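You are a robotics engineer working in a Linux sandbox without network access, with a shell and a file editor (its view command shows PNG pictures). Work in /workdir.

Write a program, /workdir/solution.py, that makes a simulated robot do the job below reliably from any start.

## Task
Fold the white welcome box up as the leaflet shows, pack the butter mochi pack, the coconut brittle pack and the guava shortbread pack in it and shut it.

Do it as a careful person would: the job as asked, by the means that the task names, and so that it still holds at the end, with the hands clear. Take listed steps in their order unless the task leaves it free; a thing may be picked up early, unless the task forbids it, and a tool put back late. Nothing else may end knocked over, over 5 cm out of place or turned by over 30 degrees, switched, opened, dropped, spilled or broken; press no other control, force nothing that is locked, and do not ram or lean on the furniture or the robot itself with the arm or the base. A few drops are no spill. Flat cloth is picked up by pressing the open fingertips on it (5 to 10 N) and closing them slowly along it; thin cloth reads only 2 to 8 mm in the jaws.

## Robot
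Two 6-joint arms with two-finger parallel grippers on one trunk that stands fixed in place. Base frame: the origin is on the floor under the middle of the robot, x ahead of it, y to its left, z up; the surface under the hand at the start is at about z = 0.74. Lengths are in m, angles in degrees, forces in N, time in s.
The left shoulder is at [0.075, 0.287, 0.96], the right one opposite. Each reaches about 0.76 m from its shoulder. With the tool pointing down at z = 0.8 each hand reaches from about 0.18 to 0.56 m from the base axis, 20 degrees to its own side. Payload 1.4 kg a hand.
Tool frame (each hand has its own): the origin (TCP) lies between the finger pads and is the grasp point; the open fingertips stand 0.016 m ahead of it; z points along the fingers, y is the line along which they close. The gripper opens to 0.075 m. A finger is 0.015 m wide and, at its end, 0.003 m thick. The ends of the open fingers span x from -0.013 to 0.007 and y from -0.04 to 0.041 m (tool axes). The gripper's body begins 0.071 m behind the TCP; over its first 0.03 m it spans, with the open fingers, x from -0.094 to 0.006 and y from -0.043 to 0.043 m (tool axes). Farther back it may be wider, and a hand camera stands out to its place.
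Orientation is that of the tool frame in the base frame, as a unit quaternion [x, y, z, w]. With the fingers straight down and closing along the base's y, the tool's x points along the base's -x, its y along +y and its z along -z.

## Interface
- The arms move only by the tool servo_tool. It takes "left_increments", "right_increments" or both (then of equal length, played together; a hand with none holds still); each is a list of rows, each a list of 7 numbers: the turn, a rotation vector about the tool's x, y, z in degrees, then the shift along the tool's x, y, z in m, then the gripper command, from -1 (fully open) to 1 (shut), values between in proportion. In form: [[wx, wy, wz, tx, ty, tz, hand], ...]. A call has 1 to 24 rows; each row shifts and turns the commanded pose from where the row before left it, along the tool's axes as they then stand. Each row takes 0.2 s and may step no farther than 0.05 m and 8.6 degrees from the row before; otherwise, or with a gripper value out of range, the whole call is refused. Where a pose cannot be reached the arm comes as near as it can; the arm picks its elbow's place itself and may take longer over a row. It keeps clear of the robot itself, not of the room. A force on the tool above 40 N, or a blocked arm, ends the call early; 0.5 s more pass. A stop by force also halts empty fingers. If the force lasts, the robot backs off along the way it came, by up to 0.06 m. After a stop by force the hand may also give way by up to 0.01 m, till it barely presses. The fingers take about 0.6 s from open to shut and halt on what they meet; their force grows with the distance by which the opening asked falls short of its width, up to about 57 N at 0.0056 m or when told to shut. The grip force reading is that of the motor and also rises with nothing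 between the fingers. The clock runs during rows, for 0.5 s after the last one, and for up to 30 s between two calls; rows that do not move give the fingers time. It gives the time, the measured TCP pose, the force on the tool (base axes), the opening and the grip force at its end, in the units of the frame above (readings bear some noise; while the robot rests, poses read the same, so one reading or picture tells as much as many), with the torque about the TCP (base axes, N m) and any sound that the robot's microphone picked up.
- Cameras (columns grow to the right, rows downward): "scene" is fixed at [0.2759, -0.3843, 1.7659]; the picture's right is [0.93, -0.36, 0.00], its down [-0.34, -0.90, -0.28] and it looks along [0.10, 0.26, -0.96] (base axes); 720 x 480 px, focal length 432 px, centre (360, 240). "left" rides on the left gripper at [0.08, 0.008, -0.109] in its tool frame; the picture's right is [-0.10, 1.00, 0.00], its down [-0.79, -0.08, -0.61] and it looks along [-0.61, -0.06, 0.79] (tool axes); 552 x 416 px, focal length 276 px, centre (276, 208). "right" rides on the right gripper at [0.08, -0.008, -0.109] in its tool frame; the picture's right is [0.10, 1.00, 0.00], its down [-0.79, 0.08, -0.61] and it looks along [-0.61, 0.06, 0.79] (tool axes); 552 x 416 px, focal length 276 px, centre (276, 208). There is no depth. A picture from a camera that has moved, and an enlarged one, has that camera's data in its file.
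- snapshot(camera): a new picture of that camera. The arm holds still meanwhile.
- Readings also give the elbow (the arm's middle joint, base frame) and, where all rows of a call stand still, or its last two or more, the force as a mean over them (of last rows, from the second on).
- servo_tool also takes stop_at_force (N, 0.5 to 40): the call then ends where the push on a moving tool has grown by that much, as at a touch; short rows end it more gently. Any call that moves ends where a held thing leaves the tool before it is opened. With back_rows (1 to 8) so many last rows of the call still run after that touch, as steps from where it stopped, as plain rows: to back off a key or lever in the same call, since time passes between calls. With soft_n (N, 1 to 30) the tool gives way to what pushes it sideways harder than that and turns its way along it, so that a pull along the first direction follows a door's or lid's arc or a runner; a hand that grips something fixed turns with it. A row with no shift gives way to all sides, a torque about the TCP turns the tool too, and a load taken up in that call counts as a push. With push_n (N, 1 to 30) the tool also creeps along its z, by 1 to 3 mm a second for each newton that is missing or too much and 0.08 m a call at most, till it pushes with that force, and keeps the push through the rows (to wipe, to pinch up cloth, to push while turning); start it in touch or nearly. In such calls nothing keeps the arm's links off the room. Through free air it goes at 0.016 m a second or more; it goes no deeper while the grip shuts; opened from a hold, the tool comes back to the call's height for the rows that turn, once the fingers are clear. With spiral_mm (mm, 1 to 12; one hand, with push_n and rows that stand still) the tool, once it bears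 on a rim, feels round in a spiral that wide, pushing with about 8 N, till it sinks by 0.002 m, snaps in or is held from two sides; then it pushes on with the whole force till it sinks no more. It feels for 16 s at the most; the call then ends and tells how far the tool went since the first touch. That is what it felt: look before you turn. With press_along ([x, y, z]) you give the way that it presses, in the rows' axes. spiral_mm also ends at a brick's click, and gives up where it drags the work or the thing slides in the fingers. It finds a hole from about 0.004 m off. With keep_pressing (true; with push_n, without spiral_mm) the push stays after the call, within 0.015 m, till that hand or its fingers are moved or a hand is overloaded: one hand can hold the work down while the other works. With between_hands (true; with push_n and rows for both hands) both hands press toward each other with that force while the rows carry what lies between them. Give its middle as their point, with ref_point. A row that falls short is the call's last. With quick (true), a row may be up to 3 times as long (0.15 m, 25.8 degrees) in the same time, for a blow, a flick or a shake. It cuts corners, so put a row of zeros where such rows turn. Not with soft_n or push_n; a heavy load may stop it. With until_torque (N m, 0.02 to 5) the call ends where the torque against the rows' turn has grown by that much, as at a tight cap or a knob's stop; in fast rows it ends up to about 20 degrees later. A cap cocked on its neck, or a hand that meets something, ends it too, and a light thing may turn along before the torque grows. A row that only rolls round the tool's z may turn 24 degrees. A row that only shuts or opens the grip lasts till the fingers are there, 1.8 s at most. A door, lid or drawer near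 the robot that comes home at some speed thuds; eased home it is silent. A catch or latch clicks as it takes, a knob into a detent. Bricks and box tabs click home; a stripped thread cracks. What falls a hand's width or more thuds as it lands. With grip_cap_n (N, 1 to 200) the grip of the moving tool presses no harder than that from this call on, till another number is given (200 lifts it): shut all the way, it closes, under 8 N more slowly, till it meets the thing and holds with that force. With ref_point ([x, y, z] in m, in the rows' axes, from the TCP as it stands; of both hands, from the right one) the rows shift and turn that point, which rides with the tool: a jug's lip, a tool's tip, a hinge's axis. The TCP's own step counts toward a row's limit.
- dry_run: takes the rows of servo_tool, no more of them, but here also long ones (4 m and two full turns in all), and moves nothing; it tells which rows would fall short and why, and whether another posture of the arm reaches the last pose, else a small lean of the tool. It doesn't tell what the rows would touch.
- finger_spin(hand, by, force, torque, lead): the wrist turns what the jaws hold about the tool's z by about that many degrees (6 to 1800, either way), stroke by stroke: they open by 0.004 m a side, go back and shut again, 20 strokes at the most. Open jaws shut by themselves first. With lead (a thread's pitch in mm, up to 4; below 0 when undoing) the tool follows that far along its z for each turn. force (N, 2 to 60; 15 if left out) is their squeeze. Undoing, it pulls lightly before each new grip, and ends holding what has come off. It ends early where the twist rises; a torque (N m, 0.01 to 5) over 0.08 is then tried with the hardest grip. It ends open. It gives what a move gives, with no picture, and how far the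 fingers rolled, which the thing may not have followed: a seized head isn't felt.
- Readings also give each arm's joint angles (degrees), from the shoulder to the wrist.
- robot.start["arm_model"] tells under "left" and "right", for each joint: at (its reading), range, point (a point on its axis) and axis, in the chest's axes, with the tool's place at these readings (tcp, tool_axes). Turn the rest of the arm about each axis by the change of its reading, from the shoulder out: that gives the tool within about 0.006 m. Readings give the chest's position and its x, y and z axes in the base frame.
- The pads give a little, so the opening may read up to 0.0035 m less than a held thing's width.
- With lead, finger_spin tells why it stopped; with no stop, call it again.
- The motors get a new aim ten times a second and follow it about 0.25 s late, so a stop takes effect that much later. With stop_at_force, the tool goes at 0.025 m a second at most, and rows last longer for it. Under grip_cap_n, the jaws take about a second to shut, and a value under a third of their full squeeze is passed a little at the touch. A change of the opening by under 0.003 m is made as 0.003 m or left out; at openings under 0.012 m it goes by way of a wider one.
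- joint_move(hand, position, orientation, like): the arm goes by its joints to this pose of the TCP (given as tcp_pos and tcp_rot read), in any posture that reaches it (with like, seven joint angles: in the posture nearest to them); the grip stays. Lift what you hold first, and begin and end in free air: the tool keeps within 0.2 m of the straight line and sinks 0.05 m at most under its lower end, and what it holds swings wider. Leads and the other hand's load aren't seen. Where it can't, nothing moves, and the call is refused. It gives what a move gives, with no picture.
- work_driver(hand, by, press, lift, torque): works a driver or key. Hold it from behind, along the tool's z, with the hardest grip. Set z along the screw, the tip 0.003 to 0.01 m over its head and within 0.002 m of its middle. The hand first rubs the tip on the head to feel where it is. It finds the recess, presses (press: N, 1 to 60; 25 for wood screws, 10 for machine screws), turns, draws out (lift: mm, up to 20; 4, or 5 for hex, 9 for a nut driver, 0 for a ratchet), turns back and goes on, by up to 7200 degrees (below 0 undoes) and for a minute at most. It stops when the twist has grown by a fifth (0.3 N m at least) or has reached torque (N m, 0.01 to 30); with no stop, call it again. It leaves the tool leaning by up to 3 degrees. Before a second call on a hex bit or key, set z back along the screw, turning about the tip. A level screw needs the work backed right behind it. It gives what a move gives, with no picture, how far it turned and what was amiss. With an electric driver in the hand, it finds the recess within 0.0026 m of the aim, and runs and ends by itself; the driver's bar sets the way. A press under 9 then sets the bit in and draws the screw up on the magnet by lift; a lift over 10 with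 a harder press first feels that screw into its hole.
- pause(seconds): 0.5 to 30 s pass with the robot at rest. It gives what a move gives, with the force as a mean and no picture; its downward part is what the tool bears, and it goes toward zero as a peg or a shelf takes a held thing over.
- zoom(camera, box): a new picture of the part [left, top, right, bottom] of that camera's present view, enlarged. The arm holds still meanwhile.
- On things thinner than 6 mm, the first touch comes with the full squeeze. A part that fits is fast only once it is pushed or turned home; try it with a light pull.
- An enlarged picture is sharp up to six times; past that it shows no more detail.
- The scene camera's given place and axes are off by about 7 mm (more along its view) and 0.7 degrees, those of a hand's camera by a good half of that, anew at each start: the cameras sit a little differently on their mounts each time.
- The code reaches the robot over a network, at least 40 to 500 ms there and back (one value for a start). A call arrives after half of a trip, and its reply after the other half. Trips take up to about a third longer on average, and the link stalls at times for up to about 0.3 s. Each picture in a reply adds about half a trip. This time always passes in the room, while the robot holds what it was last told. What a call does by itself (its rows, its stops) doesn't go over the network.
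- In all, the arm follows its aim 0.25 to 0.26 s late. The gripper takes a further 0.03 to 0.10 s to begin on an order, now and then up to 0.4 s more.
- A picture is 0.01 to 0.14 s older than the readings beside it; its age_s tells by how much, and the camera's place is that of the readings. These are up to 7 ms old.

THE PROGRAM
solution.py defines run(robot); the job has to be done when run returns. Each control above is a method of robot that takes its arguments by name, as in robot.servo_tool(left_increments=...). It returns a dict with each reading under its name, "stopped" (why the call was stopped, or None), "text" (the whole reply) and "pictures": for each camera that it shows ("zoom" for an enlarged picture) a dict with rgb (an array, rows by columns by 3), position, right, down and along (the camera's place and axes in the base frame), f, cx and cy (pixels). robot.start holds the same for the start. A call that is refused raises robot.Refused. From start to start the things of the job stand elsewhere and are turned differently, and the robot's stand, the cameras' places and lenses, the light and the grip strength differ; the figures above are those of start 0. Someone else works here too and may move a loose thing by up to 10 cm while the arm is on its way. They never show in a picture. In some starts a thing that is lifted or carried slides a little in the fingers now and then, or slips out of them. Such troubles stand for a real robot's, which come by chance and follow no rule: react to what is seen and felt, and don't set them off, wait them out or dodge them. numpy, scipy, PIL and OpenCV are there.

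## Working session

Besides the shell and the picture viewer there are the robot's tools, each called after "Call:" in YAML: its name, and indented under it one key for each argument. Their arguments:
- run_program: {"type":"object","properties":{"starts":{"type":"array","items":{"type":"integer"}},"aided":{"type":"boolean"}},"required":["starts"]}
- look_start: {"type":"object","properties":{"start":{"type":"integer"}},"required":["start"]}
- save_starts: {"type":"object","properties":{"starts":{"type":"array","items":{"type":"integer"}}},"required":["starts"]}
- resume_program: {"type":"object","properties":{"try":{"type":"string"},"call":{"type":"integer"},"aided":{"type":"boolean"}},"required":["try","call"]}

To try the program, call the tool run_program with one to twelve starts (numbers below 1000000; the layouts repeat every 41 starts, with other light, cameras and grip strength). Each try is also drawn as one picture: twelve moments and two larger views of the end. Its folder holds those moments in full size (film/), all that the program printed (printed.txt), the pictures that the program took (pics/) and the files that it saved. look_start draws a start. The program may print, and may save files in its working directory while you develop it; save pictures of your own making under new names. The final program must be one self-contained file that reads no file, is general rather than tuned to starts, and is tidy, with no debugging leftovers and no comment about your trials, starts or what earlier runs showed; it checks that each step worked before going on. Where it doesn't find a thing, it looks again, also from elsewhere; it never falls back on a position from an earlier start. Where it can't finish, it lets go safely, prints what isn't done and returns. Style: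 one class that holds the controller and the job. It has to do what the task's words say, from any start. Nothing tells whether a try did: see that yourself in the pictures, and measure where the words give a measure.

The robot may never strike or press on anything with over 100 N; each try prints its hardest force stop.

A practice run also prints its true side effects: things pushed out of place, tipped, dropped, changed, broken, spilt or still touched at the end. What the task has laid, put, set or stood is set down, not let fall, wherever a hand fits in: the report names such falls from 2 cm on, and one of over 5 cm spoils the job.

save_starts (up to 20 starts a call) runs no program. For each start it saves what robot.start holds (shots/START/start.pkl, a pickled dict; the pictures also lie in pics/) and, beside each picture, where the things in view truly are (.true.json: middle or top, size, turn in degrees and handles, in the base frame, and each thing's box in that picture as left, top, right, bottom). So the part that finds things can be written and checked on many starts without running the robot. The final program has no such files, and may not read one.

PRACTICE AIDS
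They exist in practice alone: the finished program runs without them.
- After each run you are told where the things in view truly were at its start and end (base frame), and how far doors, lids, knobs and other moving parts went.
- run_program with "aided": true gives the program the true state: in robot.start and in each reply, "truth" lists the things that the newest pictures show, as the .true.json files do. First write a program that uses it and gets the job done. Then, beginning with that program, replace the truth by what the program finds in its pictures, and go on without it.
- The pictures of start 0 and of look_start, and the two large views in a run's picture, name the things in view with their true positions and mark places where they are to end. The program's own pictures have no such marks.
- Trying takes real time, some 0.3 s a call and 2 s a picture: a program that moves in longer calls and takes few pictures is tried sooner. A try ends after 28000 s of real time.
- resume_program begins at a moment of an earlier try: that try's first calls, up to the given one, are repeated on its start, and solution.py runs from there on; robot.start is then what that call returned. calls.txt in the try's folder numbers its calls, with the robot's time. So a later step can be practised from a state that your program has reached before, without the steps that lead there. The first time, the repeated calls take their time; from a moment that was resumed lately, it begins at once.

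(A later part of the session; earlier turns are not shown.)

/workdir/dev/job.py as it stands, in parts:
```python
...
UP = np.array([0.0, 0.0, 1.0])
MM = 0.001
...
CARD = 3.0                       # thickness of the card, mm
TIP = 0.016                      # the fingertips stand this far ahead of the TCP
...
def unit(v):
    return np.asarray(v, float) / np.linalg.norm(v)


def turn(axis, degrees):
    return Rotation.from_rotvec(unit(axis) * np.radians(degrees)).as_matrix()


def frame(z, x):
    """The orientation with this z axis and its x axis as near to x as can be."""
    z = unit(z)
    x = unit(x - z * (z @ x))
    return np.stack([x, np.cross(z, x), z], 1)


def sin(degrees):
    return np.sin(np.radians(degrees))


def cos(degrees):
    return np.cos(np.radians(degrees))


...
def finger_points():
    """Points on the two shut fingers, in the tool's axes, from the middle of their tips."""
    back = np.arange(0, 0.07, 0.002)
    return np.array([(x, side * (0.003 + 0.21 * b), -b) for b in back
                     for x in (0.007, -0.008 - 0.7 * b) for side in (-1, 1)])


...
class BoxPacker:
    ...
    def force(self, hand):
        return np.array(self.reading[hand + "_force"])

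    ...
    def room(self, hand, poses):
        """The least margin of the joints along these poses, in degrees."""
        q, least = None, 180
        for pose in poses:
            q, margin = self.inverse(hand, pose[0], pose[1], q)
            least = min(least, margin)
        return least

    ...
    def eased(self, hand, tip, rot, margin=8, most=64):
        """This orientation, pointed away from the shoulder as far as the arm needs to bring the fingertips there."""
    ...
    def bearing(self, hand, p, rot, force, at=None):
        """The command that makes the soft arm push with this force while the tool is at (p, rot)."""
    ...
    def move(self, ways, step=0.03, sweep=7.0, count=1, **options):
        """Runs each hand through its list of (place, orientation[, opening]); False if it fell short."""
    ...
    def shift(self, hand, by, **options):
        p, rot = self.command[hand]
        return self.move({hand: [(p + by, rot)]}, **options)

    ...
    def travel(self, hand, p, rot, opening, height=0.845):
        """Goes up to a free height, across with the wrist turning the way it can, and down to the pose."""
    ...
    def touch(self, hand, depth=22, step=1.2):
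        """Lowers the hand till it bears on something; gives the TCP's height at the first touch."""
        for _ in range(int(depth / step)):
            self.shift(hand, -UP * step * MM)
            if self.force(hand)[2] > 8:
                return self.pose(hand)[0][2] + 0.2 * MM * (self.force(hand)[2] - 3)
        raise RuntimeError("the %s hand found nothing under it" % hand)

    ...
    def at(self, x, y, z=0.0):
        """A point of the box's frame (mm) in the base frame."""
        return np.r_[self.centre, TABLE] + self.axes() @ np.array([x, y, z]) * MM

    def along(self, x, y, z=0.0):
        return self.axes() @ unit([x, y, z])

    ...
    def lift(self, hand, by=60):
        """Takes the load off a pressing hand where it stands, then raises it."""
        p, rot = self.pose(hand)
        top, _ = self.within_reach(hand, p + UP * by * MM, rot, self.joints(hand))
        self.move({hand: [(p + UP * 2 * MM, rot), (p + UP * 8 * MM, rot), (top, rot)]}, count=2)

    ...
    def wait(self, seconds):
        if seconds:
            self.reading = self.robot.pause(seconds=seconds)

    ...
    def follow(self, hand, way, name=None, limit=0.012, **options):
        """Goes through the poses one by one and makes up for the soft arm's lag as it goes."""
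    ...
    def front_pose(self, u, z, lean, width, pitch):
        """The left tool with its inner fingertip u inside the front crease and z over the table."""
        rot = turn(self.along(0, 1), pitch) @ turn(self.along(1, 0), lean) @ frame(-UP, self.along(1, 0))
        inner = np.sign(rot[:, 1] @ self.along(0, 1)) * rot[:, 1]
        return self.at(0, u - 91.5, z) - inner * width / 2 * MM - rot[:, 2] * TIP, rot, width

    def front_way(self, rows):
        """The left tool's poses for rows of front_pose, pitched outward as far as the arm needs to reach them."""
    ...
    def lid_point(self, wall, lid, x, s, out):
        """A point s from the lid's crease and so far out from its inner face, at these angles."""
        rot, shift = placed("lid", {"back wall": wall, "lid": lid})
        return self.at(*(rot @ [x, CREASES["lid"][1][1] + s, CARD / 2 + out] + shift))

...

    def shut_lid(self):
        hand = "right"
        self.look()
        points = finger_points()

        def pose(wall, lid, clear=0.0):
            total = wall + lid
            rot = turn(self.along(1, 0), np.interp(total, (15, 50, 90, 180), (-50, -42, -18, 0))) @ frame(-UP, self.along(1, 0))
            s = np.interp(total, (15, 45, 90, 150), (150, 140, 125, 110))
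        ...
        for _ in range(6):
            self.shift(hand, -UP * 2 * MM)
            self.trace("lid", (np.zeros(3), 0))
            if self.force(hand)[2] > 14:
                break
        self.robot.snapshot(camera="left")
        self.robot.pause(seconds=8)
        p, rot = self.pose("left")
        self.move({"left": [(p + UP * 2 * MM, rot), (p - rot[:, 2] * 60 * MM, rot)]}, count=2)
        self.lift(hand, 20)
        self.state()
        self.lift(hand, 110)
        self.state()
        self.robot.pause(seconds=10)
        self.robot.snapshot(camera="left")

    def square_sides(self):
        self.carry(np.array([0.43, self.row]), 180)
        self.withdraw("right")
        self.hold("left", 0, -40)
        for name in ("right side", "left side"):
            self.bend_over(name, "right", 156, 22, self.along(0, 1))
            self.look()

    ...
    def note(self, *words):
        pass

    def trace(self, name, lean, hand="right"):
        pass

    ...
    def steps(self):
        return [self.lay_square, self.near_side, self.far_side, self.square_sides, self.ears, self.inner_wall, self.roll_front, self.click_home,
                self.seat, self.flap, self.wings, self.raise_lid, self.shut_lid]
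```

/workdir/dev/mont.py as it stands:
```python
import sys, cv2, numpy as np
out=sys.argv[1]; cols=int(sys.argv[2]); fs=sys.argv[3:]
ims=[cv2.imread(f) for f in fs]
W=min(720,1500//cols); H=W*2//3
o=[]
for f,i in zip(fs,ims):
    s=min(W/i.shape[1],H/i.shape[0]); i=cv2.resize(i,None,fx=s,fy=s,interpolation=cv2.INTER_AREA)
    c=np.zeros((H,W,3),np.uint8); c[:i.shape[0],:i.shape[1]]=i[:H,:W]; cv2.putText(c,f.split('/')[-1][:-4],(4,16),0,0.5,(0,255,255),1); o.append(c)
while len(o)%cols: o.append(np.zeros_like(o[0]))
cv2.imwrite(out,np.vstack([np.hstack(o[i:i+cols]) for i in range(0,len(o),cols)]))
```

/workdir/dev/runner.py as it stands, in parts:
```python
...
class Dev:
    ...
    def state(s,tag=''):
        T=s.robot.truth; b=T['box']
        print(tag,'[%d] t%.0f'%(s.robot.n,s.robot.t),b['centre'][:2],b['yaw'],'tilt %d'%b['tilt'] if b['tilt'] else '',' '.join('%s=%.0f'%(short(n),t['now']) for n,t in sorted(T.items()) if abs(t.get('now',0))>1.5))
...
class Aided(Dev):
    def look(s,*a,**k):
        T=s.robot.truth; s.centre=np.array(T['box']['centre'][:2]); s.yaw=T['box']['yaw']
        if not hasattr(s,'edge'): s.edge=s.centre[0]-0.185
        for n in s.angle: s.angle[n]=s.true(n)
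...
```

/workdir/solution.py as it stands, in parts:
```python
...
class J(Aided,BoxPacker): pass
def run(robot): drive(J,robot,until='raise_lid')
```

```bash
cd /workdir; ls runs | tail -30; ls runs/071_start5; ls runs/071_start5/film; tail -5 runs/071_start5/printed.txt; cat shots/5/pics/000_scene.true.json | head -c 3500
```

```text
042_start5
043_start5
044_start5
045_start5
046_start5
047_start5
048_start5
049_start5
050_start5
051_start5
052_start5
053_start5
054_start5
055_start5
056_start5
057_start5
058_start5
059_start5
060_start5
061_start5
062_start5
063_start5
064_start5
065_start5
066_start5
067_start5
068_start5
069_start5
070_start5
071_start5
calls.txt
film
film.png
printed.txt
solution.py
00_633s.png
01_708s.png
02_746s.png
03_827s.png
04_918s.png
05_1022s.png
06_1076s.png
07_1194s.png
08_1328s.png
09_1473s.png
10_1551s.png
11_1635s.png
== wings [1196] t1589 [0.443, -0.125] -175.0  fw=89 iw=86 lbe=87 lfe=90 llw=93 ls=90 lf=64 rbe=84 rfe=90 rlw=95 rs=90 wt=94
 >>1198 right : row 7 (row 7: joint 4 at its end ; short by 0.003 m and 6.0 degrees)
   w 2.8
12,2 w89,93 f64 d4 F-5; 25,3 w90,93 f64 d3 F-5; 39,3 w90,93 f64 d0 F-4; 54,2 w90,93 f64 d1 F-4; 69,1 w90,93 f64 d1 F-2;  >>1220 right : row 2 (row 2: the arm would meet the other arm; short by 0.006 m and 1.0 degrees)
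74,1 w90,93 f64 d27 F-1; 62,8 w89,93 f64 d4 F-2<2,-1,1>; 43,7 w88,93 f64 d4 F-2; == raise_lid [1225] t1634 [0.446, -0.126] -174.0  bw=19 fw=89 iw=86 lbe=88 lfe=90 llw=93 ls=90 l=-2 lf=64 rbe=84 rfe=90 rlw=88 rs=90 wt=94
{"time_s": 0.0, "things": [{"name": "white welcome box", "centre": [0.519, -0.19, 0.741], "size": [0.173, 0.183, 0.003], "yaw": 170.0, "tilt": 0, "foot_top_z": [0.74, 0.743], "box": [345, 225, 457, 333]}, {"name": "butter mochi pack", "centre": [0.431, 0.134, 0.751], "size": [0.044, 0.115, 0.022], "yaw": 91.0, "tilt": 0, "foot_top_z": [0.74, 0.762], "box": [229, 228, 270, 284]}, {"name": "white welcome box inside", "top": [0.519, -0.191, 0.743], "size": [0.146, 0.146], "yaw": 170.0}, {"name": "coconut brittle pack", "centre": [0.577, 0.183, 0.749], "size": [0.04, 0.115, 0.018], "yaw": -99.0, "tilt": 0, "foot_top_z": [0.74, 0.758], "box": [241, 168, 281, 218]}, {"name": "guava shortbread pack", "centre": [0.583, 0.083, 0.75], "size": [0.042, 0.115, 0.02], "yaw": -98.0, "tilt": 0, "foot_top_z": [0.74, 0.76], "box": [278, 181, 322, 230]}, {"name": "white welcome box right side", "centre": [0.41, -0.171, 0.741], "moves": "turns", "axis": [0.17, 0.99, 0.0], "pivot": [0.434, -0.175, 0.741], "now": 0.0, "shut_open": [90.0, 0.0], "box": [336, 288, 416, 351]}, {"name": "white welcome box right front ear", "centre": [0.43, -0.056, 0.741], "handles": [[0.438, -0.034, 0.741]], "moves": "turns", "axis": [0.99, -0.17, 0.0], "pivot": [0.424, -0.084, 0.741], "now": -0.0, "shut_open": [90.0, 0.0], "box": [331, 281, 345, 295]}, {"name": "white welcome box inner wall", "centre": [0.547, -0.022, 0.741], "handles": [[0.55, -0.007, 0.741]], "moves": "turns", "axis": [0.99, -0.17, 0.0], "pivot": [0.544, -0.045, 0.741], "now": 0.0, "shut_open": [90.0, 0.0], "box": [312, 205, 365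, 270]}, {"name": "white welcome box right back ear", "centre": [0.391, -0.285, 0.741], "handles": [[0.392, -0.306, 0.741]], "moves": "turns", "axis": [-0.99, 0.17, 0.0], "pivot": [0.395, -0.258, 0.741], "now": 0.0, "shut_open": [90.0, 0.0], "box": [405, 333, 437, 360]}, {"name": "white welcome box wall top", "centre": [0.543, -0.049, 0.741], "moves": "turns", "axis": [0.99, -0.17, 0.0], "pivot": [0.542, -0.052, 0.741], "now": -0.0, "shut_open": [90.0, 0.0], "box": [326, 214, 368, 274]}, {"name": "white welcome box front wall", "centre": [0.538, -0.076, 0.741], "moves": "turns", "axis": [0.99, -0.17, 0.0], "pivot": [0.534, -0.099, 0.741], "now": -0.0, "shut_open": [90.0, 0.0], "box": [328, 214, 387, 288]}, {"name": "white welcome box back wall", "centre": [0.5, -0.304, 0.741], "moves": "turns", "axis": [-0.99, 0.17, 0.0], "pivot": [0.504, -0.28, 0.741], "now": -0.0, "shut_open": [90.0, 0.0], "box": [417, 267, 477, 345]}, {"name": "white welcome box right lid wing", "centre": [0.382, -0.399, 0.741], "handles": [[0.367, -0.408, 0.741]], "moves": "turns", "axis": [0.17, 0.99, 0.0], "pivot": [0.401, -0.399, 0.741], "now": 0.0, "shut_open": [90.0, 0.0], "box": [439, 345, 508, 399]}, {"name": "white welcome box left front ear", "centre": [0.648, -0.092, 0.741], "handles": [[0.642, -0.068, 0.741]], "moves": "turns", "axis": [0.99, -0.17, 0.0], "pivot": [0.644, -0.121, 0.741], "now": -0.0, "shut_open": [90.0, 0.0], "box": [366, 201, 399, 225]}]}
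```

```bash
cd /workdir; sed -n 306,353p dev/job.py; cat runs/071_start5/printed.txt | tail -60 | cut -c1-260
```

```text
            way, spin = np.r_[centre - self.centre, 0], wrap(yaw - self.yaw)
            if np.linalg.norm(way) < within * MM and abs(spin) < within / 2:
                return
            p, middle = self.at(88.5, 0, 18) + UP * TIP, self.at(0, 0)

            def poses(side):
                return [(middle + way * s + turn(UP, spin * s) @ (p - middle),
                         turn(UP, spin * s) @ frame(-UP, self.along(0, side))) for s in np.linspace(0, 1, 6)]

            path = max(map(poses, (1, -1)), key=lambda way: self.room(hand, way))
            self.travel(hand, p + self.along(1, 0) * 4 * MM, path[0][1], 45)
            self.move({hand: [(*path[0], 0)]}, count=6, grip_cap_n=25)
            if self.width(hand) > 1:
                self.move({hand: path}, step=0.012, sweep=4)
            self.jaws(hand, 30, count=2, grip_cap_n=200)
            self.lift(hand)
            self.look()

    def lift(self, hand, by=60):
        """Takes the load off a pressing hand where it stands, then raises it."""
        p, rot = self.pose(hand)
        top, _ = self.within_reach(hand, p + UP * by * MM, rot, self.joints(hand))
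        self.move({hand: [(p + UP * 2 * MM, rot), (p + UP * 8 * MM, rot), (top, rot)]}, count=2)

    def pinch(self, name, over, dwell, offset=0.0):
        """Pins a panel's parent with one finger and works the panel up with the other.

        A low panel is rocked up by its free edge; one that stands is folded over and held there."""
        hand = "right"
        _, point, outward, depth = CREASES[name]
        angle = self.angle[name]
        flat, low = angle < 8, angle < 36
        valley, inward = self.at(*point, CARD), -self.along(*outward)
        axis = np.cross(UP, inward)
        inset = min(75 - depth * max(cos(angle), 0) - 8, depth + 8)
        tips = [(0.66 * depth * cos(a) + inset, 0.66 * depth * sin(a) - CARD) for a in np.linspace(22, over, 9)]
        steepest = 32 if inward[0] > 0.7 else 44
        path = [(np.clip(np.degrees(np.arctan2(z, x)), 0, steepest), x) for x, z in tips]
        path = [(lean, x / cos(lean)) for lean, x in path]
        lean_to = 20 if low else max(lean for lean, _ in path)

        def pose(lean, width, pivot, upright):
            rot = turn(axis, lean) @ upright
            middle = pivot - turn(axis, lean) @ inward * width / 2 * MM
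            corner = 0.007 if upright[2, 0] < -0.1 else -0.008 if upright[2, 0] > 0.1 else 0.0
            return middle - rot @ [corner, 0, TIP], rot

        pivot = valley + inward * inset * MM
   lid flap level at -1.6, height -0.5, score 4.3
-1:0/w74/F22<-7,51,-2> -1:0/w74/F23 -1:0/w70/F23 -1:0/w70/F23 1:5/w70/F23 4:12/w70/F22 4:0/w73/F24 -1:0/w74/F25 -1:0/w74/F26 -1:0/w70/F25 -1:1/w70/F26 1:7/w70/F25 5:13/w70/F23 9:20/w69/F25 14:29/w68/F24 19:38/w62/F24 -1:14/w75/F25 -2:14/w75/F26 -2:14/w75/F26 -
0:27/w74/F20 0:27/w74/F22 0:27/w70/F22 0:28/w70/F23 7:49/w63/F22 13:61/w58/F23 19:75/w52/F22 19:40/w74/F22 | rest 40 
0:40/w74/F19 6:60/w63/F18 10:69/w59/F20 13:72/w59/F20 17:81/w56/F20 21:88/w52/F20 24:90/w52/F21 28:99/w47/F19 31:106/w43/F18 34:112/w40/F18 99:112/w40/F18 31:106/w43/F17 28:98/w47/F19 24:94/w50/F20 21:87/w53/F22 17:81/w55/F24 17:64/w69/F25 | rest 64 
== flap [621] t847 [0.423, -0.132] -177.0  fw=89 iw=85 lbe=87 lfe=90 ls=90 lf=64 rbe=84 rfe=90 rs=90 wt=94
   left lid wing level at -2.4, height -1.3, score 4.2
-2:0/w75/F19 -2:0/w75/F21 -2:0/w65/F21 -2:2/w62/F22<2,1,0> -2:2/w62/F22 0:7/w62/F21 4:12/w62/F23 4:0/w74/F24 -2:0/w75/F27 -2:0/w75/F26 -2:0/w66/F25 -2:2/w62/F24 -2:2/w62/F24 1:8/w62/F24 4:0/w58/F24 8:0/w55/F25 -2:0/w74/F24 -3:0/w74/F26 -3:0/w74/F25 -3:0/w64/F2
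   left lid wing level at -1.9, height -1.7, score 4.2
-1:1/w75/F18<-12,0,0> -1:1/w75/F19 -1:1/w65/F20<2,0,0> -1:2/w62/F22 -1:3/w62/F21 1:7/w62/F22 4:13/w62/F23 4:0/w74/F24 -1:0/w75/F23 -1:0/w75/F22 -1:0/w66/F24 -1:2/w62/F24 -1:2/w62/F23 1:8/w62/F26 5:13/w62/F25 9:0/w55/F24 -1:0/w75/F25 -2:0/w75/F25 -2:0/w75/F26 -
   left lid wing level at -1.8, height -1.6, score 4.2
-1:1/w75/F17 -1:1/w75/F19 -1:1/w66/F20<2,0,0> -1:1/w62/F21 -1:2/w62/F21 1:7/w62/F19 4:12/w62/F19 4:0/w74/F22 -1:0/w75/F23 -1:0/w75/F24 -1:0/w66/F24 -1:2/w62/F23 -1:2/w62/F23 1:8/w62/F24 5:13/w62/F23 9:1/w55/F24 -1:1/w75/F23 -2:1/w75/F23 -2:1/w75/F24 -2:1/w66/F
0:23/w75/F19<-10,1,0> 0:23/w74/F20 0:23/w66/F19 0:25/w64/F21 0:25/w64/F21 7:37/w63/F24 13:48/w59/F24 19:57/w53/F21 19:30/w74/F22 | rest 30 
0:30/w75/F19 0:30/w75/F21 0:30/w66/F20 0:32/w60/F19 0:34/w59/F22 0:34/w59/F22 7:46/w56/F22 13:61/w51/F22 19:72/w46/F22 19:39/w74/F21 | rest 39 
0:39/w75/F14 6:50/w62/F18 14:65/w57/F18 21:76/w53/F19 28:85/w46/F16 34:93/w39/F16<-2,2,-1> 39:102/w31/F14<-2,1,-1> 40:116/w22/F18 32:120/w15/F16 0:94/w12/F17 99:93/w11/F18 32:115/w15/F14 40:109/w23/F14<-2,0,0> 39:95/w31/F14 34:75/w39/F16 28:64/w46/F19 28:64/w6
0:64/w75/F14 5:64/w71/F18 11:64/w68/F18 17:76/w63/F17 23:89/w56/F19 27:101/w50/F19 29:115/w40/F22 27:126/w33/F18 18:149/w24/F17 0:172/w22/F23 99:172/w22/F24 18:156/w25/F24 27:135/w32/F24 29:117/w40/F24 27:103/w49/F21 23:93/w56/F22 23:93/w69/F22 | rest 93 
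   right lid wing level at -1.6, height -0.3, score 4.4
-1:1/w75/F17<33,2,2> -1:1/w75/F17 -1:1/w70/F21 -1:2/w70/F25 1:6/w69/F21 4:12/w69/F20 4:0/w74/F24 -1:0/w75/F24 -1:0/w75/F23 -1:0/w69/F24 -1:1/w69/F26 1:7/w69/F25 5:13/w69/F25 9:2/w62/F25 -1:2/w74/F26 -2:2/w74/F26 -2:2/w74/F26 -2:2/w69/F25<-2,0,0> -2:3/w68/F27 0
0:28/w75/F18 0:28/w75/F21 0:29/w69/F21 0:30/w69/F21 7:46/w64/F21 13:60/w59/F19 19:74/w53/F22 19:40/w74/F23 | rest 40 
0:40/w75/F15 6:62/w61/F12 13:73/w58/F16 21:84/w54/F18 28:97/w46/F16 32:108/w40/F18 32:123/w29/F17 32:140/w20/F16 31:151/w15/F15  >>1164 stopped in row 3 (right hand): the force on the tool passed its limit at 44 N 
0:132/w13/F18 99:132/w13/F15 31:122/w15/F24<3,1,2> 32:116/w20/F24 32:103/w29/F24 32:88/w37/F24 28:79/w46/F25 28:79/w69/F27 | rest 79 
0:79/w74/F27 5:79/w71/F26 11:79/w67/F24 17:84/w62/F22 23:96/w56/F24 27:110/w48/F22 29:122/w40/F24 27:134/w34/F24 18:158/w24/F23 0:172/w21/F30 99:172/w21/F28 18:162/w25/F22 27:143/w32/F23 29:125/w40/F22 27:112/w49/F22 23:100/w56/F22 23:95/w69/F22 | rest 95 
== wings [1196] t1589 [0.443, -0.125] -175.0  fw=89 iw=86 lbe=87 lfe=90 llw=93 ls=90 lf=64 rbe=84 rfe=90 rlw=95 rs=90 wt=94
 >>1198 right : row 7 (row 7: joint 4 at its end ; short by 0.003 m and 6.0 degrees)
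   w 2.8
12,2 w89,93 f64 d4 F-5; 25,3 w90,93 f64 d3 F-5; 39,3 w90,93 f64 d0 F-4; 54,2 w90,93 f64 d1 F-4; 69,1 w90,93 f64 d1 F-2;  >>1220 right : row 2 (row 2: the arm would meet the other arm; short by 0.006 m and 1.0 degrees)
74,1 w90,93 f64 d27 F-1; 62,8 w89,93 f64 d4 F-2<2,-1,1>; 43,7 w88,93 f64 d4 F-2; == raise_lid [1225] t1634 [0.446, -0.126] -174.0  bw=19 fw=89 iw=86 lbe=88 lfe=90 llw=93 ls=90 l=-2 lf=64 rbe=84 rfe=90 rlw=88 rs=90 wt=94
```

View /workdir/runs/071_start5/film.png

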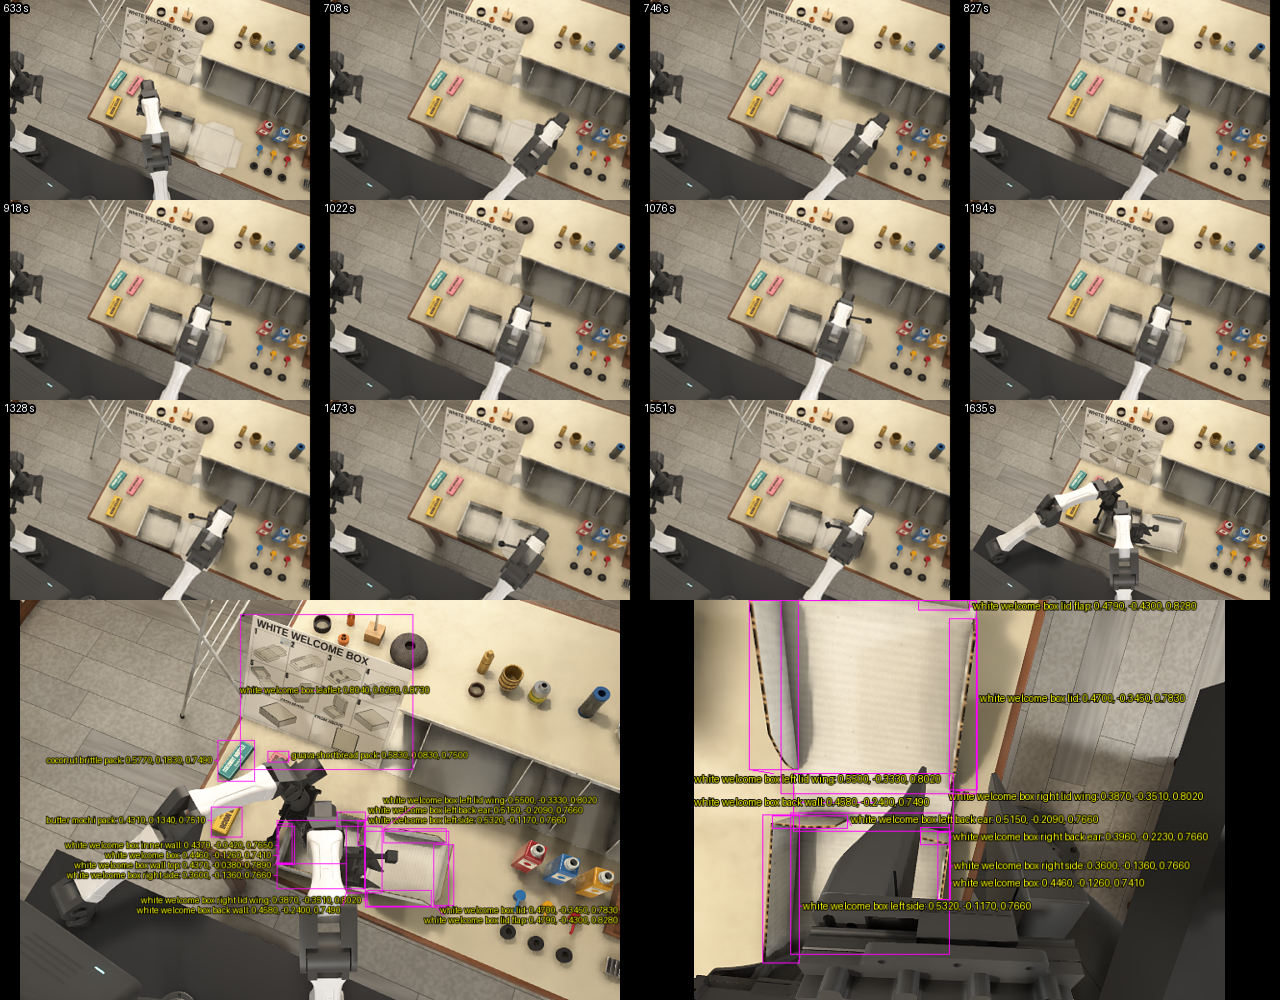

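```bash
cd /workdir; python3 - <<'E'
s=open('dev/job.py').read()
a=s.index("    def shut_lid(self):"); b=s.index("    def square_sides(self):")
new='''    def lid_pose(self, wall, lid, clear=0.0):
        """The right tool with its shut fingers on the lid's outer face."""
        total = wall + lid
        rot = turn(self.along(1, 0), np.interp(total, (15, 50, 90, 160), (-50, -42, -25, -28))) @ frame(-UP, self.along(1, 0))
        s = np.interp(total, (15, 45, 90, 150), (150, 140, 120, 95))
        hinge = self.lid_point(wall, lid, 0, 0, 0)
        out, normal = unit(self.lid_point(wall, lid, 0, 1, 0) - hinge), unit(self.lid_point(wall, lid, 0, 0, 1) - hinge)
        rot = self.eased("right", hinge + out * s * MM + UP * 0.03, rot)
        near = finger_points() @ rot.T
        near = near[near @ out < (174 - s) * MM + max(0, np.min(near @ out))]
        tip = hinge + out * s * MM - normal * ((CARD / 2 + clear) * MM + np.max(near @ normal))
        return tip - rot[:, 2] * TIP, rot

    def swing_lid(self):
        hand = "right"
        self.look()
        wall, lid = self.angle["back wall"], self.angle["lid"]
        self.lift("left", 70)
        tip = self.at(0, -89, 52)
        rot = self.eased("left", tip + UP * 0.03, turn(self.along(1, 0), 48) @ frame(-UP, self.along(1, 0)))
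        self.travel("left", tip - rot[:, 2] * TIP + UP * 10 * MM, rot, 0)
        self.touch("left")
        self.move({"left": [self.bearing("left", self.pose("left")[0], rot, -14 * UP)]}, count=2)
        p, rot = self.lid_pose(wall, lid, 10)
        self.travel(hand, p + self.along(0, 1) * 45 * MM, rot, 0, 0.90)
        self.move({hand: [(p, rot)]})
        self.follow(hand, [self.lid_pose(wall + (90 - wall) * s, lid + (30 - lid) * s) for s in np.linspace(0, 1, 8)], "lid")
        self.follow(hand, [self.lid_pose(90, a) for a in (40, 50, 58, 66)], "lid")

    def tuck_way(self, rows):
        """The left tool's poses for rows of (y, z of the outer fingertip, lean, opening)."""
        def pose(y, z, lean, width, pitch):
            return self.front_pose(y + 91.5 + width * cos(lean), z + width * sin(lean) + 7.5 * sin(pitch), lean, width, pitch)

        for pitch in range(0, 44, 4):
            way = [pose(*row, pitch) for row in rows]
            if self.room("left", way) > 7:
                break
        self.note("pitch", pitch)
        return way

    def shut_lid(self):
        self.look()
        p, rot = self.pose("left")
        self.move({"left": [(p + UP * 2 * MM, rot), (p - rot[:, 2] * 50 * MM, rot)]}, count=2)
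        way = self.tuck_way([(-135, 115, 22, 72), (-118, 105, 20, 72), (-116, 86, 18, 70),
                             (-108, 81, 13, 58), (-86, 76, 16, 56), (-70, 72, 16, 56),
                             (-72, 62, 14, 56), (-74, 60, 3, 56), (-80, 60, -2, 56), (-96, 60, -4, 70)])
        self.follow("left", way[:3], "lid")
        self.state()
        p, rot = self.pose("right")
        self.move({"right": [(p + UP * 25 * MM, rot), (p + UP * 25 * MM + self.along(0, 1) * 0.1, rot)]})
        rot = self.eased("right", self.at(0, 100, 80), turn(self.along(1, 0), -35) @ frame(-UP, self.along(1, 0)))
        self.follow("right", [(self.at(0, y, z) - rot[:, 2] * TIP, rot) for y, z in ((125, 60), (118, 38), (104, 38), (96, 38))], "lid")
        self.state()
        self.robot.snapshot(camera="left")
        self.follow("left", way[3:], "lid")
        self.state()
        self.robot.snapshot(camera="left")
        for _ in range(8):
            self.shift("left", -UP * 2 * MM)
            self.trace("lid", (np.zeros(3), 0), "left")
            if self.force("left")[2] > 10:
                break
        self.wait(8)
        self.lift("left", 80)
        self.state()
        self.shift("right", self.along(0, 1) * 0.03)
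        self.lift("right", 80)
        self.wait(20)
        self.robot.snapshot(camera="left")

'''
s=s[:a]+new+s[b:]
s=s.replace("self.raise_lid, self.shut_lid]","self.raise_lid, self.swing_lid, self.shut_lid]")
open('dev/job.py','w').write(s)
E
sed -i "s/until='raise_lid'/until='shut_lid'/" solution.py; cat solution.py
```

```text
import sys; sys.path.insert(0,'/workdir/dev')
from job import *; from runner import *
class J(Aided,BoxPacker): pass
def run(robot): drive(J,robot,until='shut_lid')
```

Call:
resume_program:
  try: "071_start5"
  call: 1225
  aided: true

```text
start 5: the program ran to its end; ended at 1653 s after 20 calls; force stops 1, the hardest at 44 N; side effects: none; picture: runs/072_start5/film.png
truly, at the start (base frame, m): white welcome box middle [0.519, -0.19, 0.741], turned 170.0 degrees; butter mochi pack middle [0.431, 0.134, 0.751], turned 91.0 degrees; white welcome box inside top [0.519, -0.191, 0.743], turned 170.0 degrees; coconut brittle pack middle [0.577, 0.183, 0.749], turned -99.0 degrees; guava shortbread pack middle [0.583, 0.083, 0.75], turned -98.0 degrees; white welcome box right side middle [0.41, -0.171, 0.741], turned to 0.0 degrees (shut 90.0, open 0.0); white welcome box right front ear middle [0.43, -0.056, 0.741], turned to -0.0 degrees (shut 90.0, open 0.0); white welcome box inner wall middle [0.547, -0.022, 0.741], turned to 0.0 degrees (shut 90.0, open 0.0); white welcome box right back ear middle [0.391, -0.285, 0.741], turned to 0.0 degrees (shut 90.0, open 0.0); white welcome box wall top middle [0.543, -0.049, 0.741], turned to -0.0 degrees (shut 90.0, open 0.0); white welcome box front wall middle [0.538, -0.076, 0.741], turned to -0.0 degrees (shut 90.0, open 0.0); white welcome box back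 wall middle [0.5, -0.304, 0.741], turned to -0.0 degrees (shut 90.0, open 0.0); white welcome box right lid wing middle [0.382, -0.399, 0.741], turned to 0.0 degrees (shut 90.0, open 0.0); white welcome box left front ear middle [0.648, -0.092, 0.741], turned to -0.0 degrees (shut 90.0, open 0.0)
truly, at the end (base frame, m): white welcome box middle [0.446, -0.126, 0.741], turned -174.0 degrees; butter mochi pack middle [0.431, 0.134, 0.751], turned 91.0 degrees; coconut brittle pack middle [0.577, 0.183, 0.749], turned -99.0 degrees; guava shortbread pack middle [0.583, 0.083, 0.75], turned -98.0 degrees; white welcome box wall top middle [0.437, -0.038, 0.789], turned to 93.6 degrees (shut 90.0, open 0.0); white welcome box front wall middle [0.436, -0.035, 0.766], turned to 89.4 degrees (shut 90.0, open 0.0); white welcome box inner wall middle [0.437, -0.042, 0.765], turned to 85.5 degrees (shut 90.0, open 0.0); white welcome box right lid wing middle [0.387, -0.351, 0.802], turned to 88.5 degrees (shut 90.0, open 0.0); white welcome box left side middle [0.532, -0.117, 0.766], turned to 89.8 degrees (shut 90.0, open 0.0); white welcome box right side middle [0.36, -0.136, 0.766], turned to 89.6 degrees (shut 90.0, open 0.0); white welcome box right back ear middle [0.396, -0.223, 0.766], turned to 84.2 degrees (shut 90.0, open 0.0); white welcome box lid middle [0.47, -0.345, 0.783], turned to -1.6 degrees (shut 90.0, open 0.0); white welcome box back wall middle [0.458, -0.24, 0.749], turned to 19.1 degrees (shut 90.0, open 0.0); white welcome box lid flap middle [0.479, -0.43, 0.828], turned to 64.0 degrees (shut 90.0, open 0.0); white welcome box left back ear middle [0.515, -0.209, 0.766], turned to 88.0 degrees (shut 90.0, open 0.0); white welcome box left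 lid wing middle [0.55, -0.334, 0.802], turned to 92.7 degrees (shut 90.0, open 0.0)
truly, parts that move: white welcome box right side turns from 90 (shut) to 0 (open) degrees: 0 at the start, 0 to 89.7 on the way, 89.6 at the end; white welcome box right front ear turns from 90 (shut) to 0 (open) degrees: -0 at the start, -0 to -0 on the way, -0 at the end; white welcome box inner wall turns from 90 (shut) to 0 (open) degrees: 0 at the start, 0 to 85.5 on the way, 85.5 at the end; white welcome box right back ear turns from 90 (shut) to 0 (open) degrees: 0 at the start, 0 to 88.5 on the way, 84.2 at the end; white welcome box wall top turns from 90 (shut) to 0 (open) degrees: -0 at the start, -0 to 93.9 on the way, 93.6 at the end; white welcome box front wall turns from 90 (shut) to 0 (open) degrees: -0 at the start, -0 to 89.4 on the way, 89.4 at the end; white welcome box back wall turns from 90 (shut) to 0 (open) degrees: -0 at the start, -0.2 to 74.2 on the way, 19.1 at the end; white welcome box right lid wing turns from 90 (shut) to 0 (open) degrees: 0 at the start, 0 to 172 on the way, 88.5 at the end
FAIL the left hand found nothing under it
 [1245] t1653 [0.446, -0.126] -174.0  bw=19 fw=89 iw=86 lbe=88 lfe=90 llw=93 ls=90 l=-2 lf=64 rbe=84 rfe=90 rlw=88 rs=90 wt=94
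```

```bash
cd /workdir; ls runs/072_start5/film; tail -8 runs/072_start5/calls.txt | cut -c1-200; python3 - <<'E'
import cv2
im=cv2.imread('runs/072_start5/film.png'); cv2.imwrite('pics/t.png',im[600:])
E
```

```text
00_633s.png
01_708s.png
02_746s.png
03_827s.png
04_918s.png
05_1022s.png
06_1076s.png
07_1194s.png
08_1328s.png
09_1473s.png
10_1551s.png
11_1653s.png
1238 1647.5 s servo_tool
1239 1648.2 s servo_tool
1240 1649.0 s servo_tool
1241 1649.8 s servo_tool
1242 1650.5 s servo_tool
1243 1651.3 s servo_tool
1244 1652.0 s servo_tool
1245 1652.8 s servo_tool
```

View /workdir/pics/t.png

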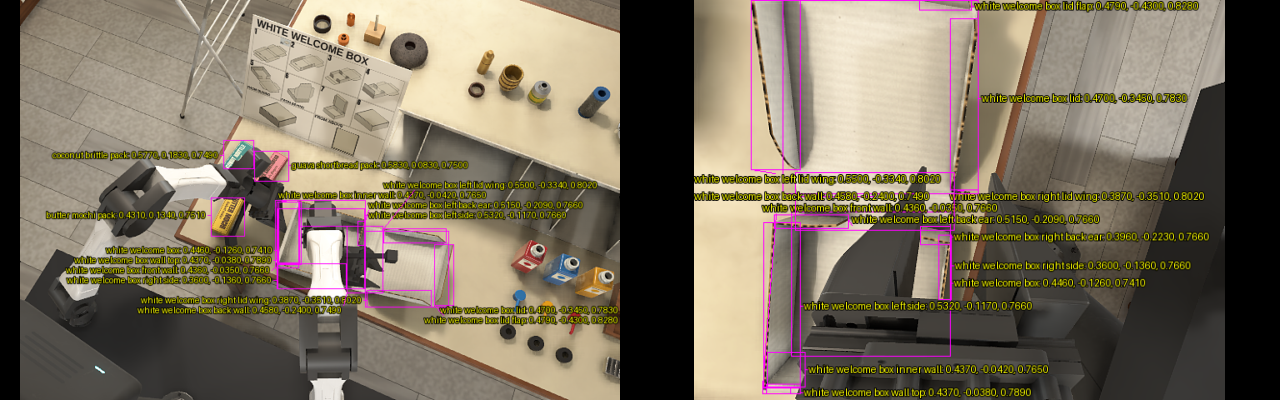

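```bash
cd /workdir; python3 - <<'E'
s=open('dev/job.py').read()
a=s.index("        tip = self.at(0, -89, 52)\n"); b=s.index("        p, rot = self.lid_pose(wall, lid, 10)")
s=s[:a]+'''        way = self.front_way([(-14, 40, 40, 0), (-8, 30, 40, 0), (0, 30, 40, 0)])
        self.travel("left", *way[0])
        self.follow("left", way[1:], "lid")
        self.robot.snapshot(camera="left")
'''+s[b:]
open('dev/job.py','w').write(s)
E
```

```text
(no output)
```

Call:
resume_program:
  try: "071_start5"
  call: 1225
  aided: true

```text
start 5: the program ran to its end; ended at 1719 s after 50 calls; force stops 0; side effects: wb box flap is still touched; picture: runs/073_start5/film.png
truly, at the start (base frame, m): white welcome box middle [0.519, -0.19, 0.741], turned 170.0 degrees; butter mochi pack middle [0.431, 0.134, 0.751], turned 91.0 degrees; white welcome box inside top [0.519, -0.191, 0.743], turned 170.0 degrees; coconut brittle pack middle [0.577, 0.183, 0.749], turned -99.0 degrees; guava shortbread pack middle [0.583, 0.083, 0.75], turned -98.0 degrees; white welcome box right side middle [0.41, -0.171, 0.741], turned to 0.0 degrees (shut 90.0, open 0.0); white welcome box right front ear middle [0.43, -0.056, 0.741], turned to -0.0 degrees (shut 90.0, open 0.0); white welcome box inner wall middle [0.547, -0.022, 0.741], turned to 0.0 degrees (shut 90.0, open 0.0); white welcome box right back ear middle [0.391, -0.285, 0.741], turned to 0.0 degrees (shut 90.0, open 0.0); white welcome box wall top middle [0.543, -0.049, 0.741], turned to -0.0 degrees (shut 90.0, open 0.0); white welcome box front wall middle [0.538, -0.076, 0.741], turned to -0.0 degrees (shut 90.0, open 0.0); white welcome box back wall middle [0.5, -0.304, 0.741], turned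 to -0.0 degrees (shut 90.0, open 0.0); white welcome box right lid wing middle [0.382, -0.399, 0.741], turned to 0.0 degrees (shut 90.0, open 0.0); white welcome box left front ear middle [0.648, -0.092, 0.741], turned to -0.0 degrees (shut 90.0, open 0.0)
truly, at the end (base frame, m): white welcome box middle [0.457, -0.176, 0.742], turned -175.0 degrees; butter mochi pack middle [0.431, 0.134, 0.751], turned 91.0 degrees; coconut brittle pack middle [0.577, 0.183, 0.749], turned -99.0 degrees; guava shortbread pack middle [0.583, 0.083, 0.75], turned -98.0 degrees; white welcome box lid flap middle [0.45, -0.092, 0.859], turned to -3.2 degrees (shut 90.0, open 0.0); white welcome box lid middle [0.459, -0.191, 0.82], turned to 74.1 degrees (shut 90.0, open 0.0); white welcome box wall top middle [0.45, -0.088, 0.789], turned to 93.6 degrees (shut 90.0, open 0.0); white welcome box back wall middle [0.466, -0.269, 0.766], turned to 85.1 degrees (shut 90.0, open 0.0); white welcome box right lid wing middle [0.376, -0.188, 0.804], turned to 88.5 degrees (shut 90.0, open 0.0); white welcome box front wall middle [0.449, -0.084, 0.766], turned to 89.4 degrees (shut 90.0, open 0.0); white welcome box inner wall middle [0.45, -0.092, 0.765], turned to 85.5 degrees (shut 90.0, open 0.0); white welcome box right side middle [0.371, -0.183, 0.766], turned to 89.7 degrees (shut 90.0, open 0.0); white welcome box left side middle [0.544, -0.168, 0.766], turned to 89.8 degrees (shut 90.0, open 0.0); white welcome box leaflet middle [0.804, 0.026, 0.873], turned -90.0 degrees; bamboo torch leaflet middle [0.806, -0.396, 0.873], turned 90.0 degrees; red syrup bottle middle [0.61, -0.615, 0.803], turned -94.0 degrees
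truly, parts that move: white welcome box right side turns from 90 (shut) to 0 (open) degrees: 0 at the start, 0 to 89.7 on the way, 89.7 at the end; white welcome box right front ear turns from 90 (shut) to 0 (open) degrees: -0 at the start, -0 to 89.6 on the way, 89.6 at the end; white welcome box inner wall turns from 90 (shut) to 0 (open) degrees: 0 at the start, 0 to 85.6 on the way, 85.5 at the end; white welcome box right back ear turns from 90 (shut) to 0 (open) degrees: 0 at the start, 0 to 90.1 on the way, 89.3 at the end; white welcome box wall top turns from 90 (shut) to 0 (open) degrees: -0 at the start, -0 to 93.6 on the way, 93.6 at the end; white welcome box front wall turns from 90 (shut) to 0 (open) degrees: -0 at the start, -0 to 89.4 on the way, 89.4 at the end; white welcome box back wall turns from 90 (shut) to 0 (open) degrees: -0 at the start, -0 to 90.6 on the way, 85.1 at the end; white welcome box right lid wing turns from 90 (shut) to 0 (open) degrees: 0 at the start, 0 to 88.5 on the way, 88.5 at the end
   pitch 0
19,-2 w88,93 f64 d5 F3; 19,-2 w88,93 f64 d1 F3;  >>1231 right : row 19 (row 19: joint 4 at its end ; short by 0.027 m and 4.0 degrees)
19,-2 w88,93 f64 d6 F-2; 31,0 w88,93 f64 d3 F-2; 43,2 w88,93 f64 d0 F-1; 55,5 w88,93 f64 d1 F0; 66,8 w88,93 f64 d1 F-2<2,0,2>; 75,9 w88,93 f64 d1 F-1; 90,9 w88,93 f64 d2 F-1; 90,26 w88,93 f64 d3 F0; 90,39 w88,93 f64 d6 F1<-1,2,0>; 90,48 w88,93 f64 d2 F2; 90,57 w88,93 f64 d2 F3<2,0,0>; 90,66 w88,93 f64 d2 F4; == swing_lid [1245] t1663 [0.449, -0.124] -172.0  bw=90 fw=89 iw=86 lbe=90 lfe=90 llw=93 ls=90 l=66 lf=64 rbe=90 rfe=90 rlw=88 rs=90 wt=94
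   pitch 16
84,71 w88,93 f20 d31 F-4; 85,74 w88,93 f16 d32 F-2<0,-16,0>; 86,78 w88,92 f14 d17 F-1<3,-23,-2>;  [1249] t1668 [0.452, -0.163] -174.0  bw=86 fw=89 iw=86 lbe=90 lfe=90 llw=92 ls=90 l=78 lf=14 rbe=89 rfe=90 rlw=88 rs=90 wt=94
84,70 w88,91 f36 d14 F9<1,-12,-1>; 88,92 w88,91 f-17 d16 F13; 91,89 w88,91 f-13 d14 F15; 91,89 w88,91 f-13 d14 F16<1,9,0>;  [1254] t1674 [0.454, -0.166] -175.0  bw=91 fw=89 iw=86 lbe=90 lfe=90 llw=91 ls=90 l=89 lf=-13 rbe=90 rfe=90 rlw=88 rs=90 wt=94
91,89 w88,91 f-13 d2 F1; 91,89 w88,91 f-13 d4 F-0; 91,89 w88,91 f-13 d1 F0; 91,89 w88,91 f-10 d1 F1; 91,89 w88,91 f-8 d1 F1; 91,89 w88,91 f-8 d4 F0; 91,89 w88,91 f-9 d4 F3;  [1262] t1681 [0.454, -0.166] -175.0  bw=91 fw=89 iw=86 lbe=90 lfe=90 llw=91 ls=90 l=89 lf=-9 rbe=90 rfe=90 rlw=88 rs=90 wt=94
91,89 w88,91 f-9 d0 F2; 91,89 w88,91 f-9 d0 F4; 90,89 w88,91 f-17 d0 F8; 90,89 w88,91 f-21 d0 F8; 90,89 w88,91 f-28 d0 F11;  [1270] t1695 [0.454, -0.166] -175.0  bw=90 fw=89 iw=86 lbe=90 lfe=90 llw=91 ls=90 l=89 lf=-13 rbe=90 rfe=90 rlw=88 rs=90 wt=94
== shut_lid [1275] t1719 [0.457, -0.176] -175.0  bw=85 fw=89 iw=86 lbe=89 lfe=90 llw=91 ls=90 l=74 lf=-3 rbe=89 rfe=90 rlw=88 rs=90 wt=94
```

```bash
cd /workdir; python3 - <<'E'
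s=open('dev/job.py').read()
s=s.replace('''(p - rot[:, 2] * 50 * MM, rot)]}, count=2)
        way = self.tuck_way([(-135, 115, 22, 72), (-118, 105, 20, 72), (-116, 86, 18, 70),''','''(p - rot[:, 2] * 60 * MM, rot)]}, count=2)
        way = self.tuck_way([(-195, 120, 22, 72), (-122, 120, 20, 72), (-116, 86, 18, 70),''')
s=s.replace('''        self.follow("left", way[:3], "lid")
''','''        self.travel("left", *way[0], 0.88)
        self.follow("left", way[1:3], "lid")
''')
open('dev/job.py','w').write(s)
E
```

```text
(no output)
```

Call:
resume_program:
  try: "073_start5"
  call: 1245
  aided: true

```text
start 5: the program ran to its end; ended at 1721 s after 29 calls; force stops 0; side effects: wb box lid is still touched; picture: runs/074_start5/film.png
truly, at the start (base frame, m): white welcome box middle [0.519, -0.19, 0.741], turned 170.0 degrees; butter mochi pack middle [0.431, 0.134, 0.751], turned 91.0 degrees; white welcome box inside top [0.519, -0.191, 0.743], turned 170.0 degrees; coconut brittle pack middle [0.577, 0.183, 0.749], turned -99.0 degrees; guava shortbread pack middle [0.583, 0.083, 0.75], turned -98.0 degrees; white welcome box right side middle [0.41, -0.171, 0.741], turned to 0.0 degrees (shut 90.0, open 0.0); white welcome box right front ear middle [0.43, -0.056, 0.741], turned to -0.0 degrees (shut 90.0, open 0.0); white welcome box inner wall middle [0.547, -0.022, 0.741], turned to 0.0 degrees (shut 90.0, open 0.0); white welcome box right back ear middle [0.391, -0.285, 0.741], turned to 0.0 degrees (shut 90.0, open 0.0); white welcome box wall top middle [0.543, -0.049, 0.741], turned to -0.0 degrees (shut 90.0, open 0.0); white welcome box front wall middle [0.538, -0.076, 0.741], turned to -0.0 degrees (shut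 90.0, open 0.0); white welcome box back wall middle [0.5, -0.304, 0.741], turned to -0.0 degrees (shut 90.0, open 0.0); white welcome box right lid wing middle [0.382, -0.399, 0.741], turned to 0.0 degrees (shut 90.0, open 0.0); white welcome box left front ear middle [0.648, -0.092, 0.741], turned to -0.0 degrees (shut 90.0, open 0.0)
truly, at the end (base frame, m): white welcome box middle [0.448, -0.123, 0.741], turned -172.0 degrees; butter mochi pack middle [0.431, 0.134, 0.751], turned 91.0 degrees; coconut brittle pack middle [0.577, 0.183, 0.749], turned -99.0 degrees; guava shortbread pack middle [0.583, 0.083, 0.75], turned -98.0 degrees; white welcome box lid flap middle [0.438, -0.052, 0.881], turned to 14.2 degrees (shut 90.0, open 0.0); white welcome box wall top middle [0.436, -0.035, 0.789], turned to 93.5 degrees (shut 90.0, open 0.0); white welcome box back wall middle [0.461, -0.217, 0.766], turned to 83.5 degrees (shut 90.0, open 0.0); white welcome box lid middle [0.451, -0.145, 0.832], turned to 66.7 degrees (shut 90.0, open 0.0); white welcome box inner wall middle [0.437, -0.039, 0.765], turned to 85.6 degrees (shut 90.0, open 0.0); white welcome box front wall middle [0.436, -0.032, 0.766], turned to 89.4 degrees (shut 90.0, open 0.0); white welcome box right lid wing middle [0.368, -0.144, 0.818], turned to 88.5 degrees (shut 90.0, open 0.0); white welcome box left lid wing middle [0.53, -0.122, 0.818], turned to 92.5 degrees (shut 90.0, open 0.0); white welcome box right side middle [0.362, -0.135, 0.766], turned to 89.6 degrees (shut 90.0, open 0.0); bamboo torch leaflet middle [0.806, -0.396, 0.873], turned 90.0 degrees; white welcome box leaflet middle [0.804, 0.026, 0.873], turned -90.0 degrees; red syrup bottle middle [0.61, -0.615, 0.803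], turned -94.0 degrees
truly, parts that move: white welcome box right side turns from 90 (shut) to 0 (open) degrees: 0 at the start, 0 to 89.6 on the way, 89.6 at the end; white welcome box right front ear turns from 90 (shut) to 0 (open) degrees: -0 at the start, -0 to -0 on the way, -0 at the end; white welcome box inner wall turns from 90 (shut) to 0 (open) degrees: 0 at the start, 0 to 85.6 on the way, 85.6 at the end; white welcome box right back ear turns from 90 (shut) to 0 (open) degrees: 0 at the start, 0 to 90 on the way, 89.1 at the end; white welcome box wall top turns from 90 (shut) to 0 (open) degrees: -0 at the start, -0 to 93.6 on the way, 93.5 at the end; white welcome box front wall turns from 90 (shut) to 0 (open) degrees: -0 at the start, -0 to 89.4 on the way, 89.4 at the end; white welcome box back wall turns from 90 (shut) to 0 (open) degrees: -0 at the start, -0 to 90.5 on the way, 83.5 at the end; white welcome box right lid wing turns from 90 (shut) to 0 (open) degrees: 0 at the start, 0 to 88.5 on the way, 88.5 at the end
   pitch 16
90,66 w88,93 f64 d3 F-0; 90,70 w88,93 f64 d1 F2;  [1249] t1670 [0.449, -0.124] -172.0  bw=90 fw=89 iw=86 lbe=90 lfe=90 llw=93 ls=90 l=70 lf=64 rbe=90 rfe=90 rlw=88 rs=90 wt=94
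90,70 w88,93 f64 d4 F0; 90,70 w88,93 f64 d3 F2; 90,70 w88,93 f64 d3 F-2; 90,70 w88,93 f64 d1 F-2;  [1254] t1676 [0.449, -0.124] -172.0  bw=90 fw=89 iw=86 lbe=90 lfe=90 llw=93 ls=90 l=70 lf=64 rbe=90 rfe=90 rlw=88 rs=90 wt=94
90,75 w88,93 f64 d3 F-0<0,3,0>; 90,76 w88,93 f64 d4 F1<0,-2,0>; 89,78 w88,93 f78 d7 F0<1,-3,0>; 86,82 w88,93 f75 d7 F10; 87,89 w88,93 f36 d2 F2; 89,90 w88,93 f15 d19 F11; 88,89 w88,92 f18 d8 F2;  [1262] t1682 [0.449, -0.126] -172.0  bw=88 fw=89 iw=86 lbe=90 lfe=90 llw=92 ls=90 l=89 lf=18 rbe=90 rfe=90 rlw=88 rs=90 wt=94
88,91 w88,92 f-2 d0 F8; 88,91 w88,92 f-2 d0 F8; 88,91 w88,92 f-3 d0 F9; 88,92 w88,92 f-5 d0 F12;  [1269] t1696 [0.448, -0.123] -172.0  bw=84 fw=89 iw=86 lbe=89 lfe=90 llw=92 ls=90 l=67 lf=14 rbe=89 rfe=90 rlw=88 rs=90 wt=94
== shut_lid [1274] t1720 [0.448, -0.123] -172.0  bw=84 fw=89 iw=86 lbe=89 lfe=90 llw=92 ls=90 l=67 lf=14 rbe=89 rfe=90 rlw=88 rs=90 wt=94
```

```bash
cd /workdir; python3 dev/mont.py pics/t.png 3 runs/074_start5/pics/*left.png; ls runs/074_start5/pics
```

```text
1334_left.json
1334_left.png
1342_left.json
1342_left.png
1352_left.json
1352_left.png
```

View /workdir/pics/t.png

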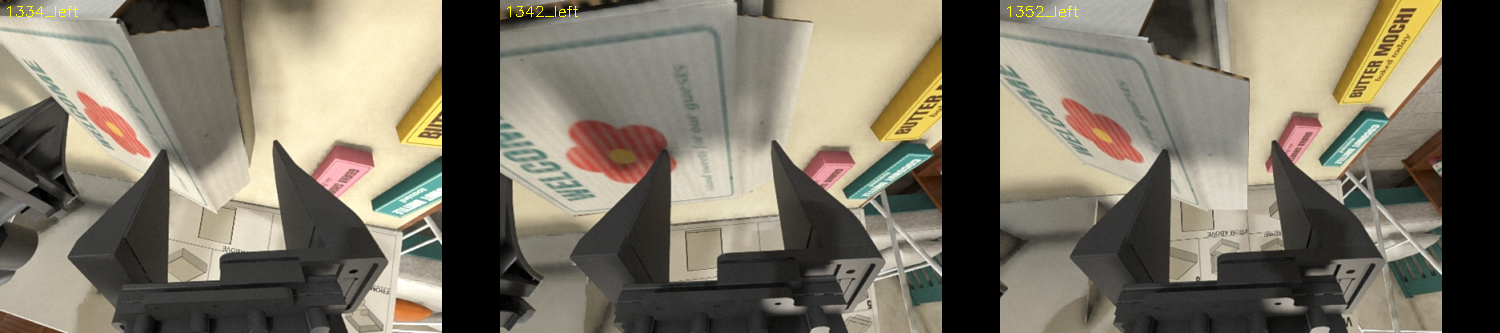

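```bash
cd /workdir; python3 - <<'E'
s=open('dev/job.py').read()
s=s.replace('''(-108, 81, 13, 58), (-86, 76, 16, 56), (-70, 72, 16, 56),
                             (-72, 62, 14, 56), (-74, 60, 3, 56), (-80, 60, -2, 56), (-96, 60, -4, 70)])''','''(-96, 84, 13, 58), (-74, 80, 16, 56), (-56, 76, 16, 56), (-54, 76, 16, 56),
                             (-56, 66, 14, 56), (-60, 64, 3, 56), (-66, 64, -2, 56), (-84, 64, -4, 70)])''')
open('dev/job.py','w').write(s)
E
```

```text
(no output)
```

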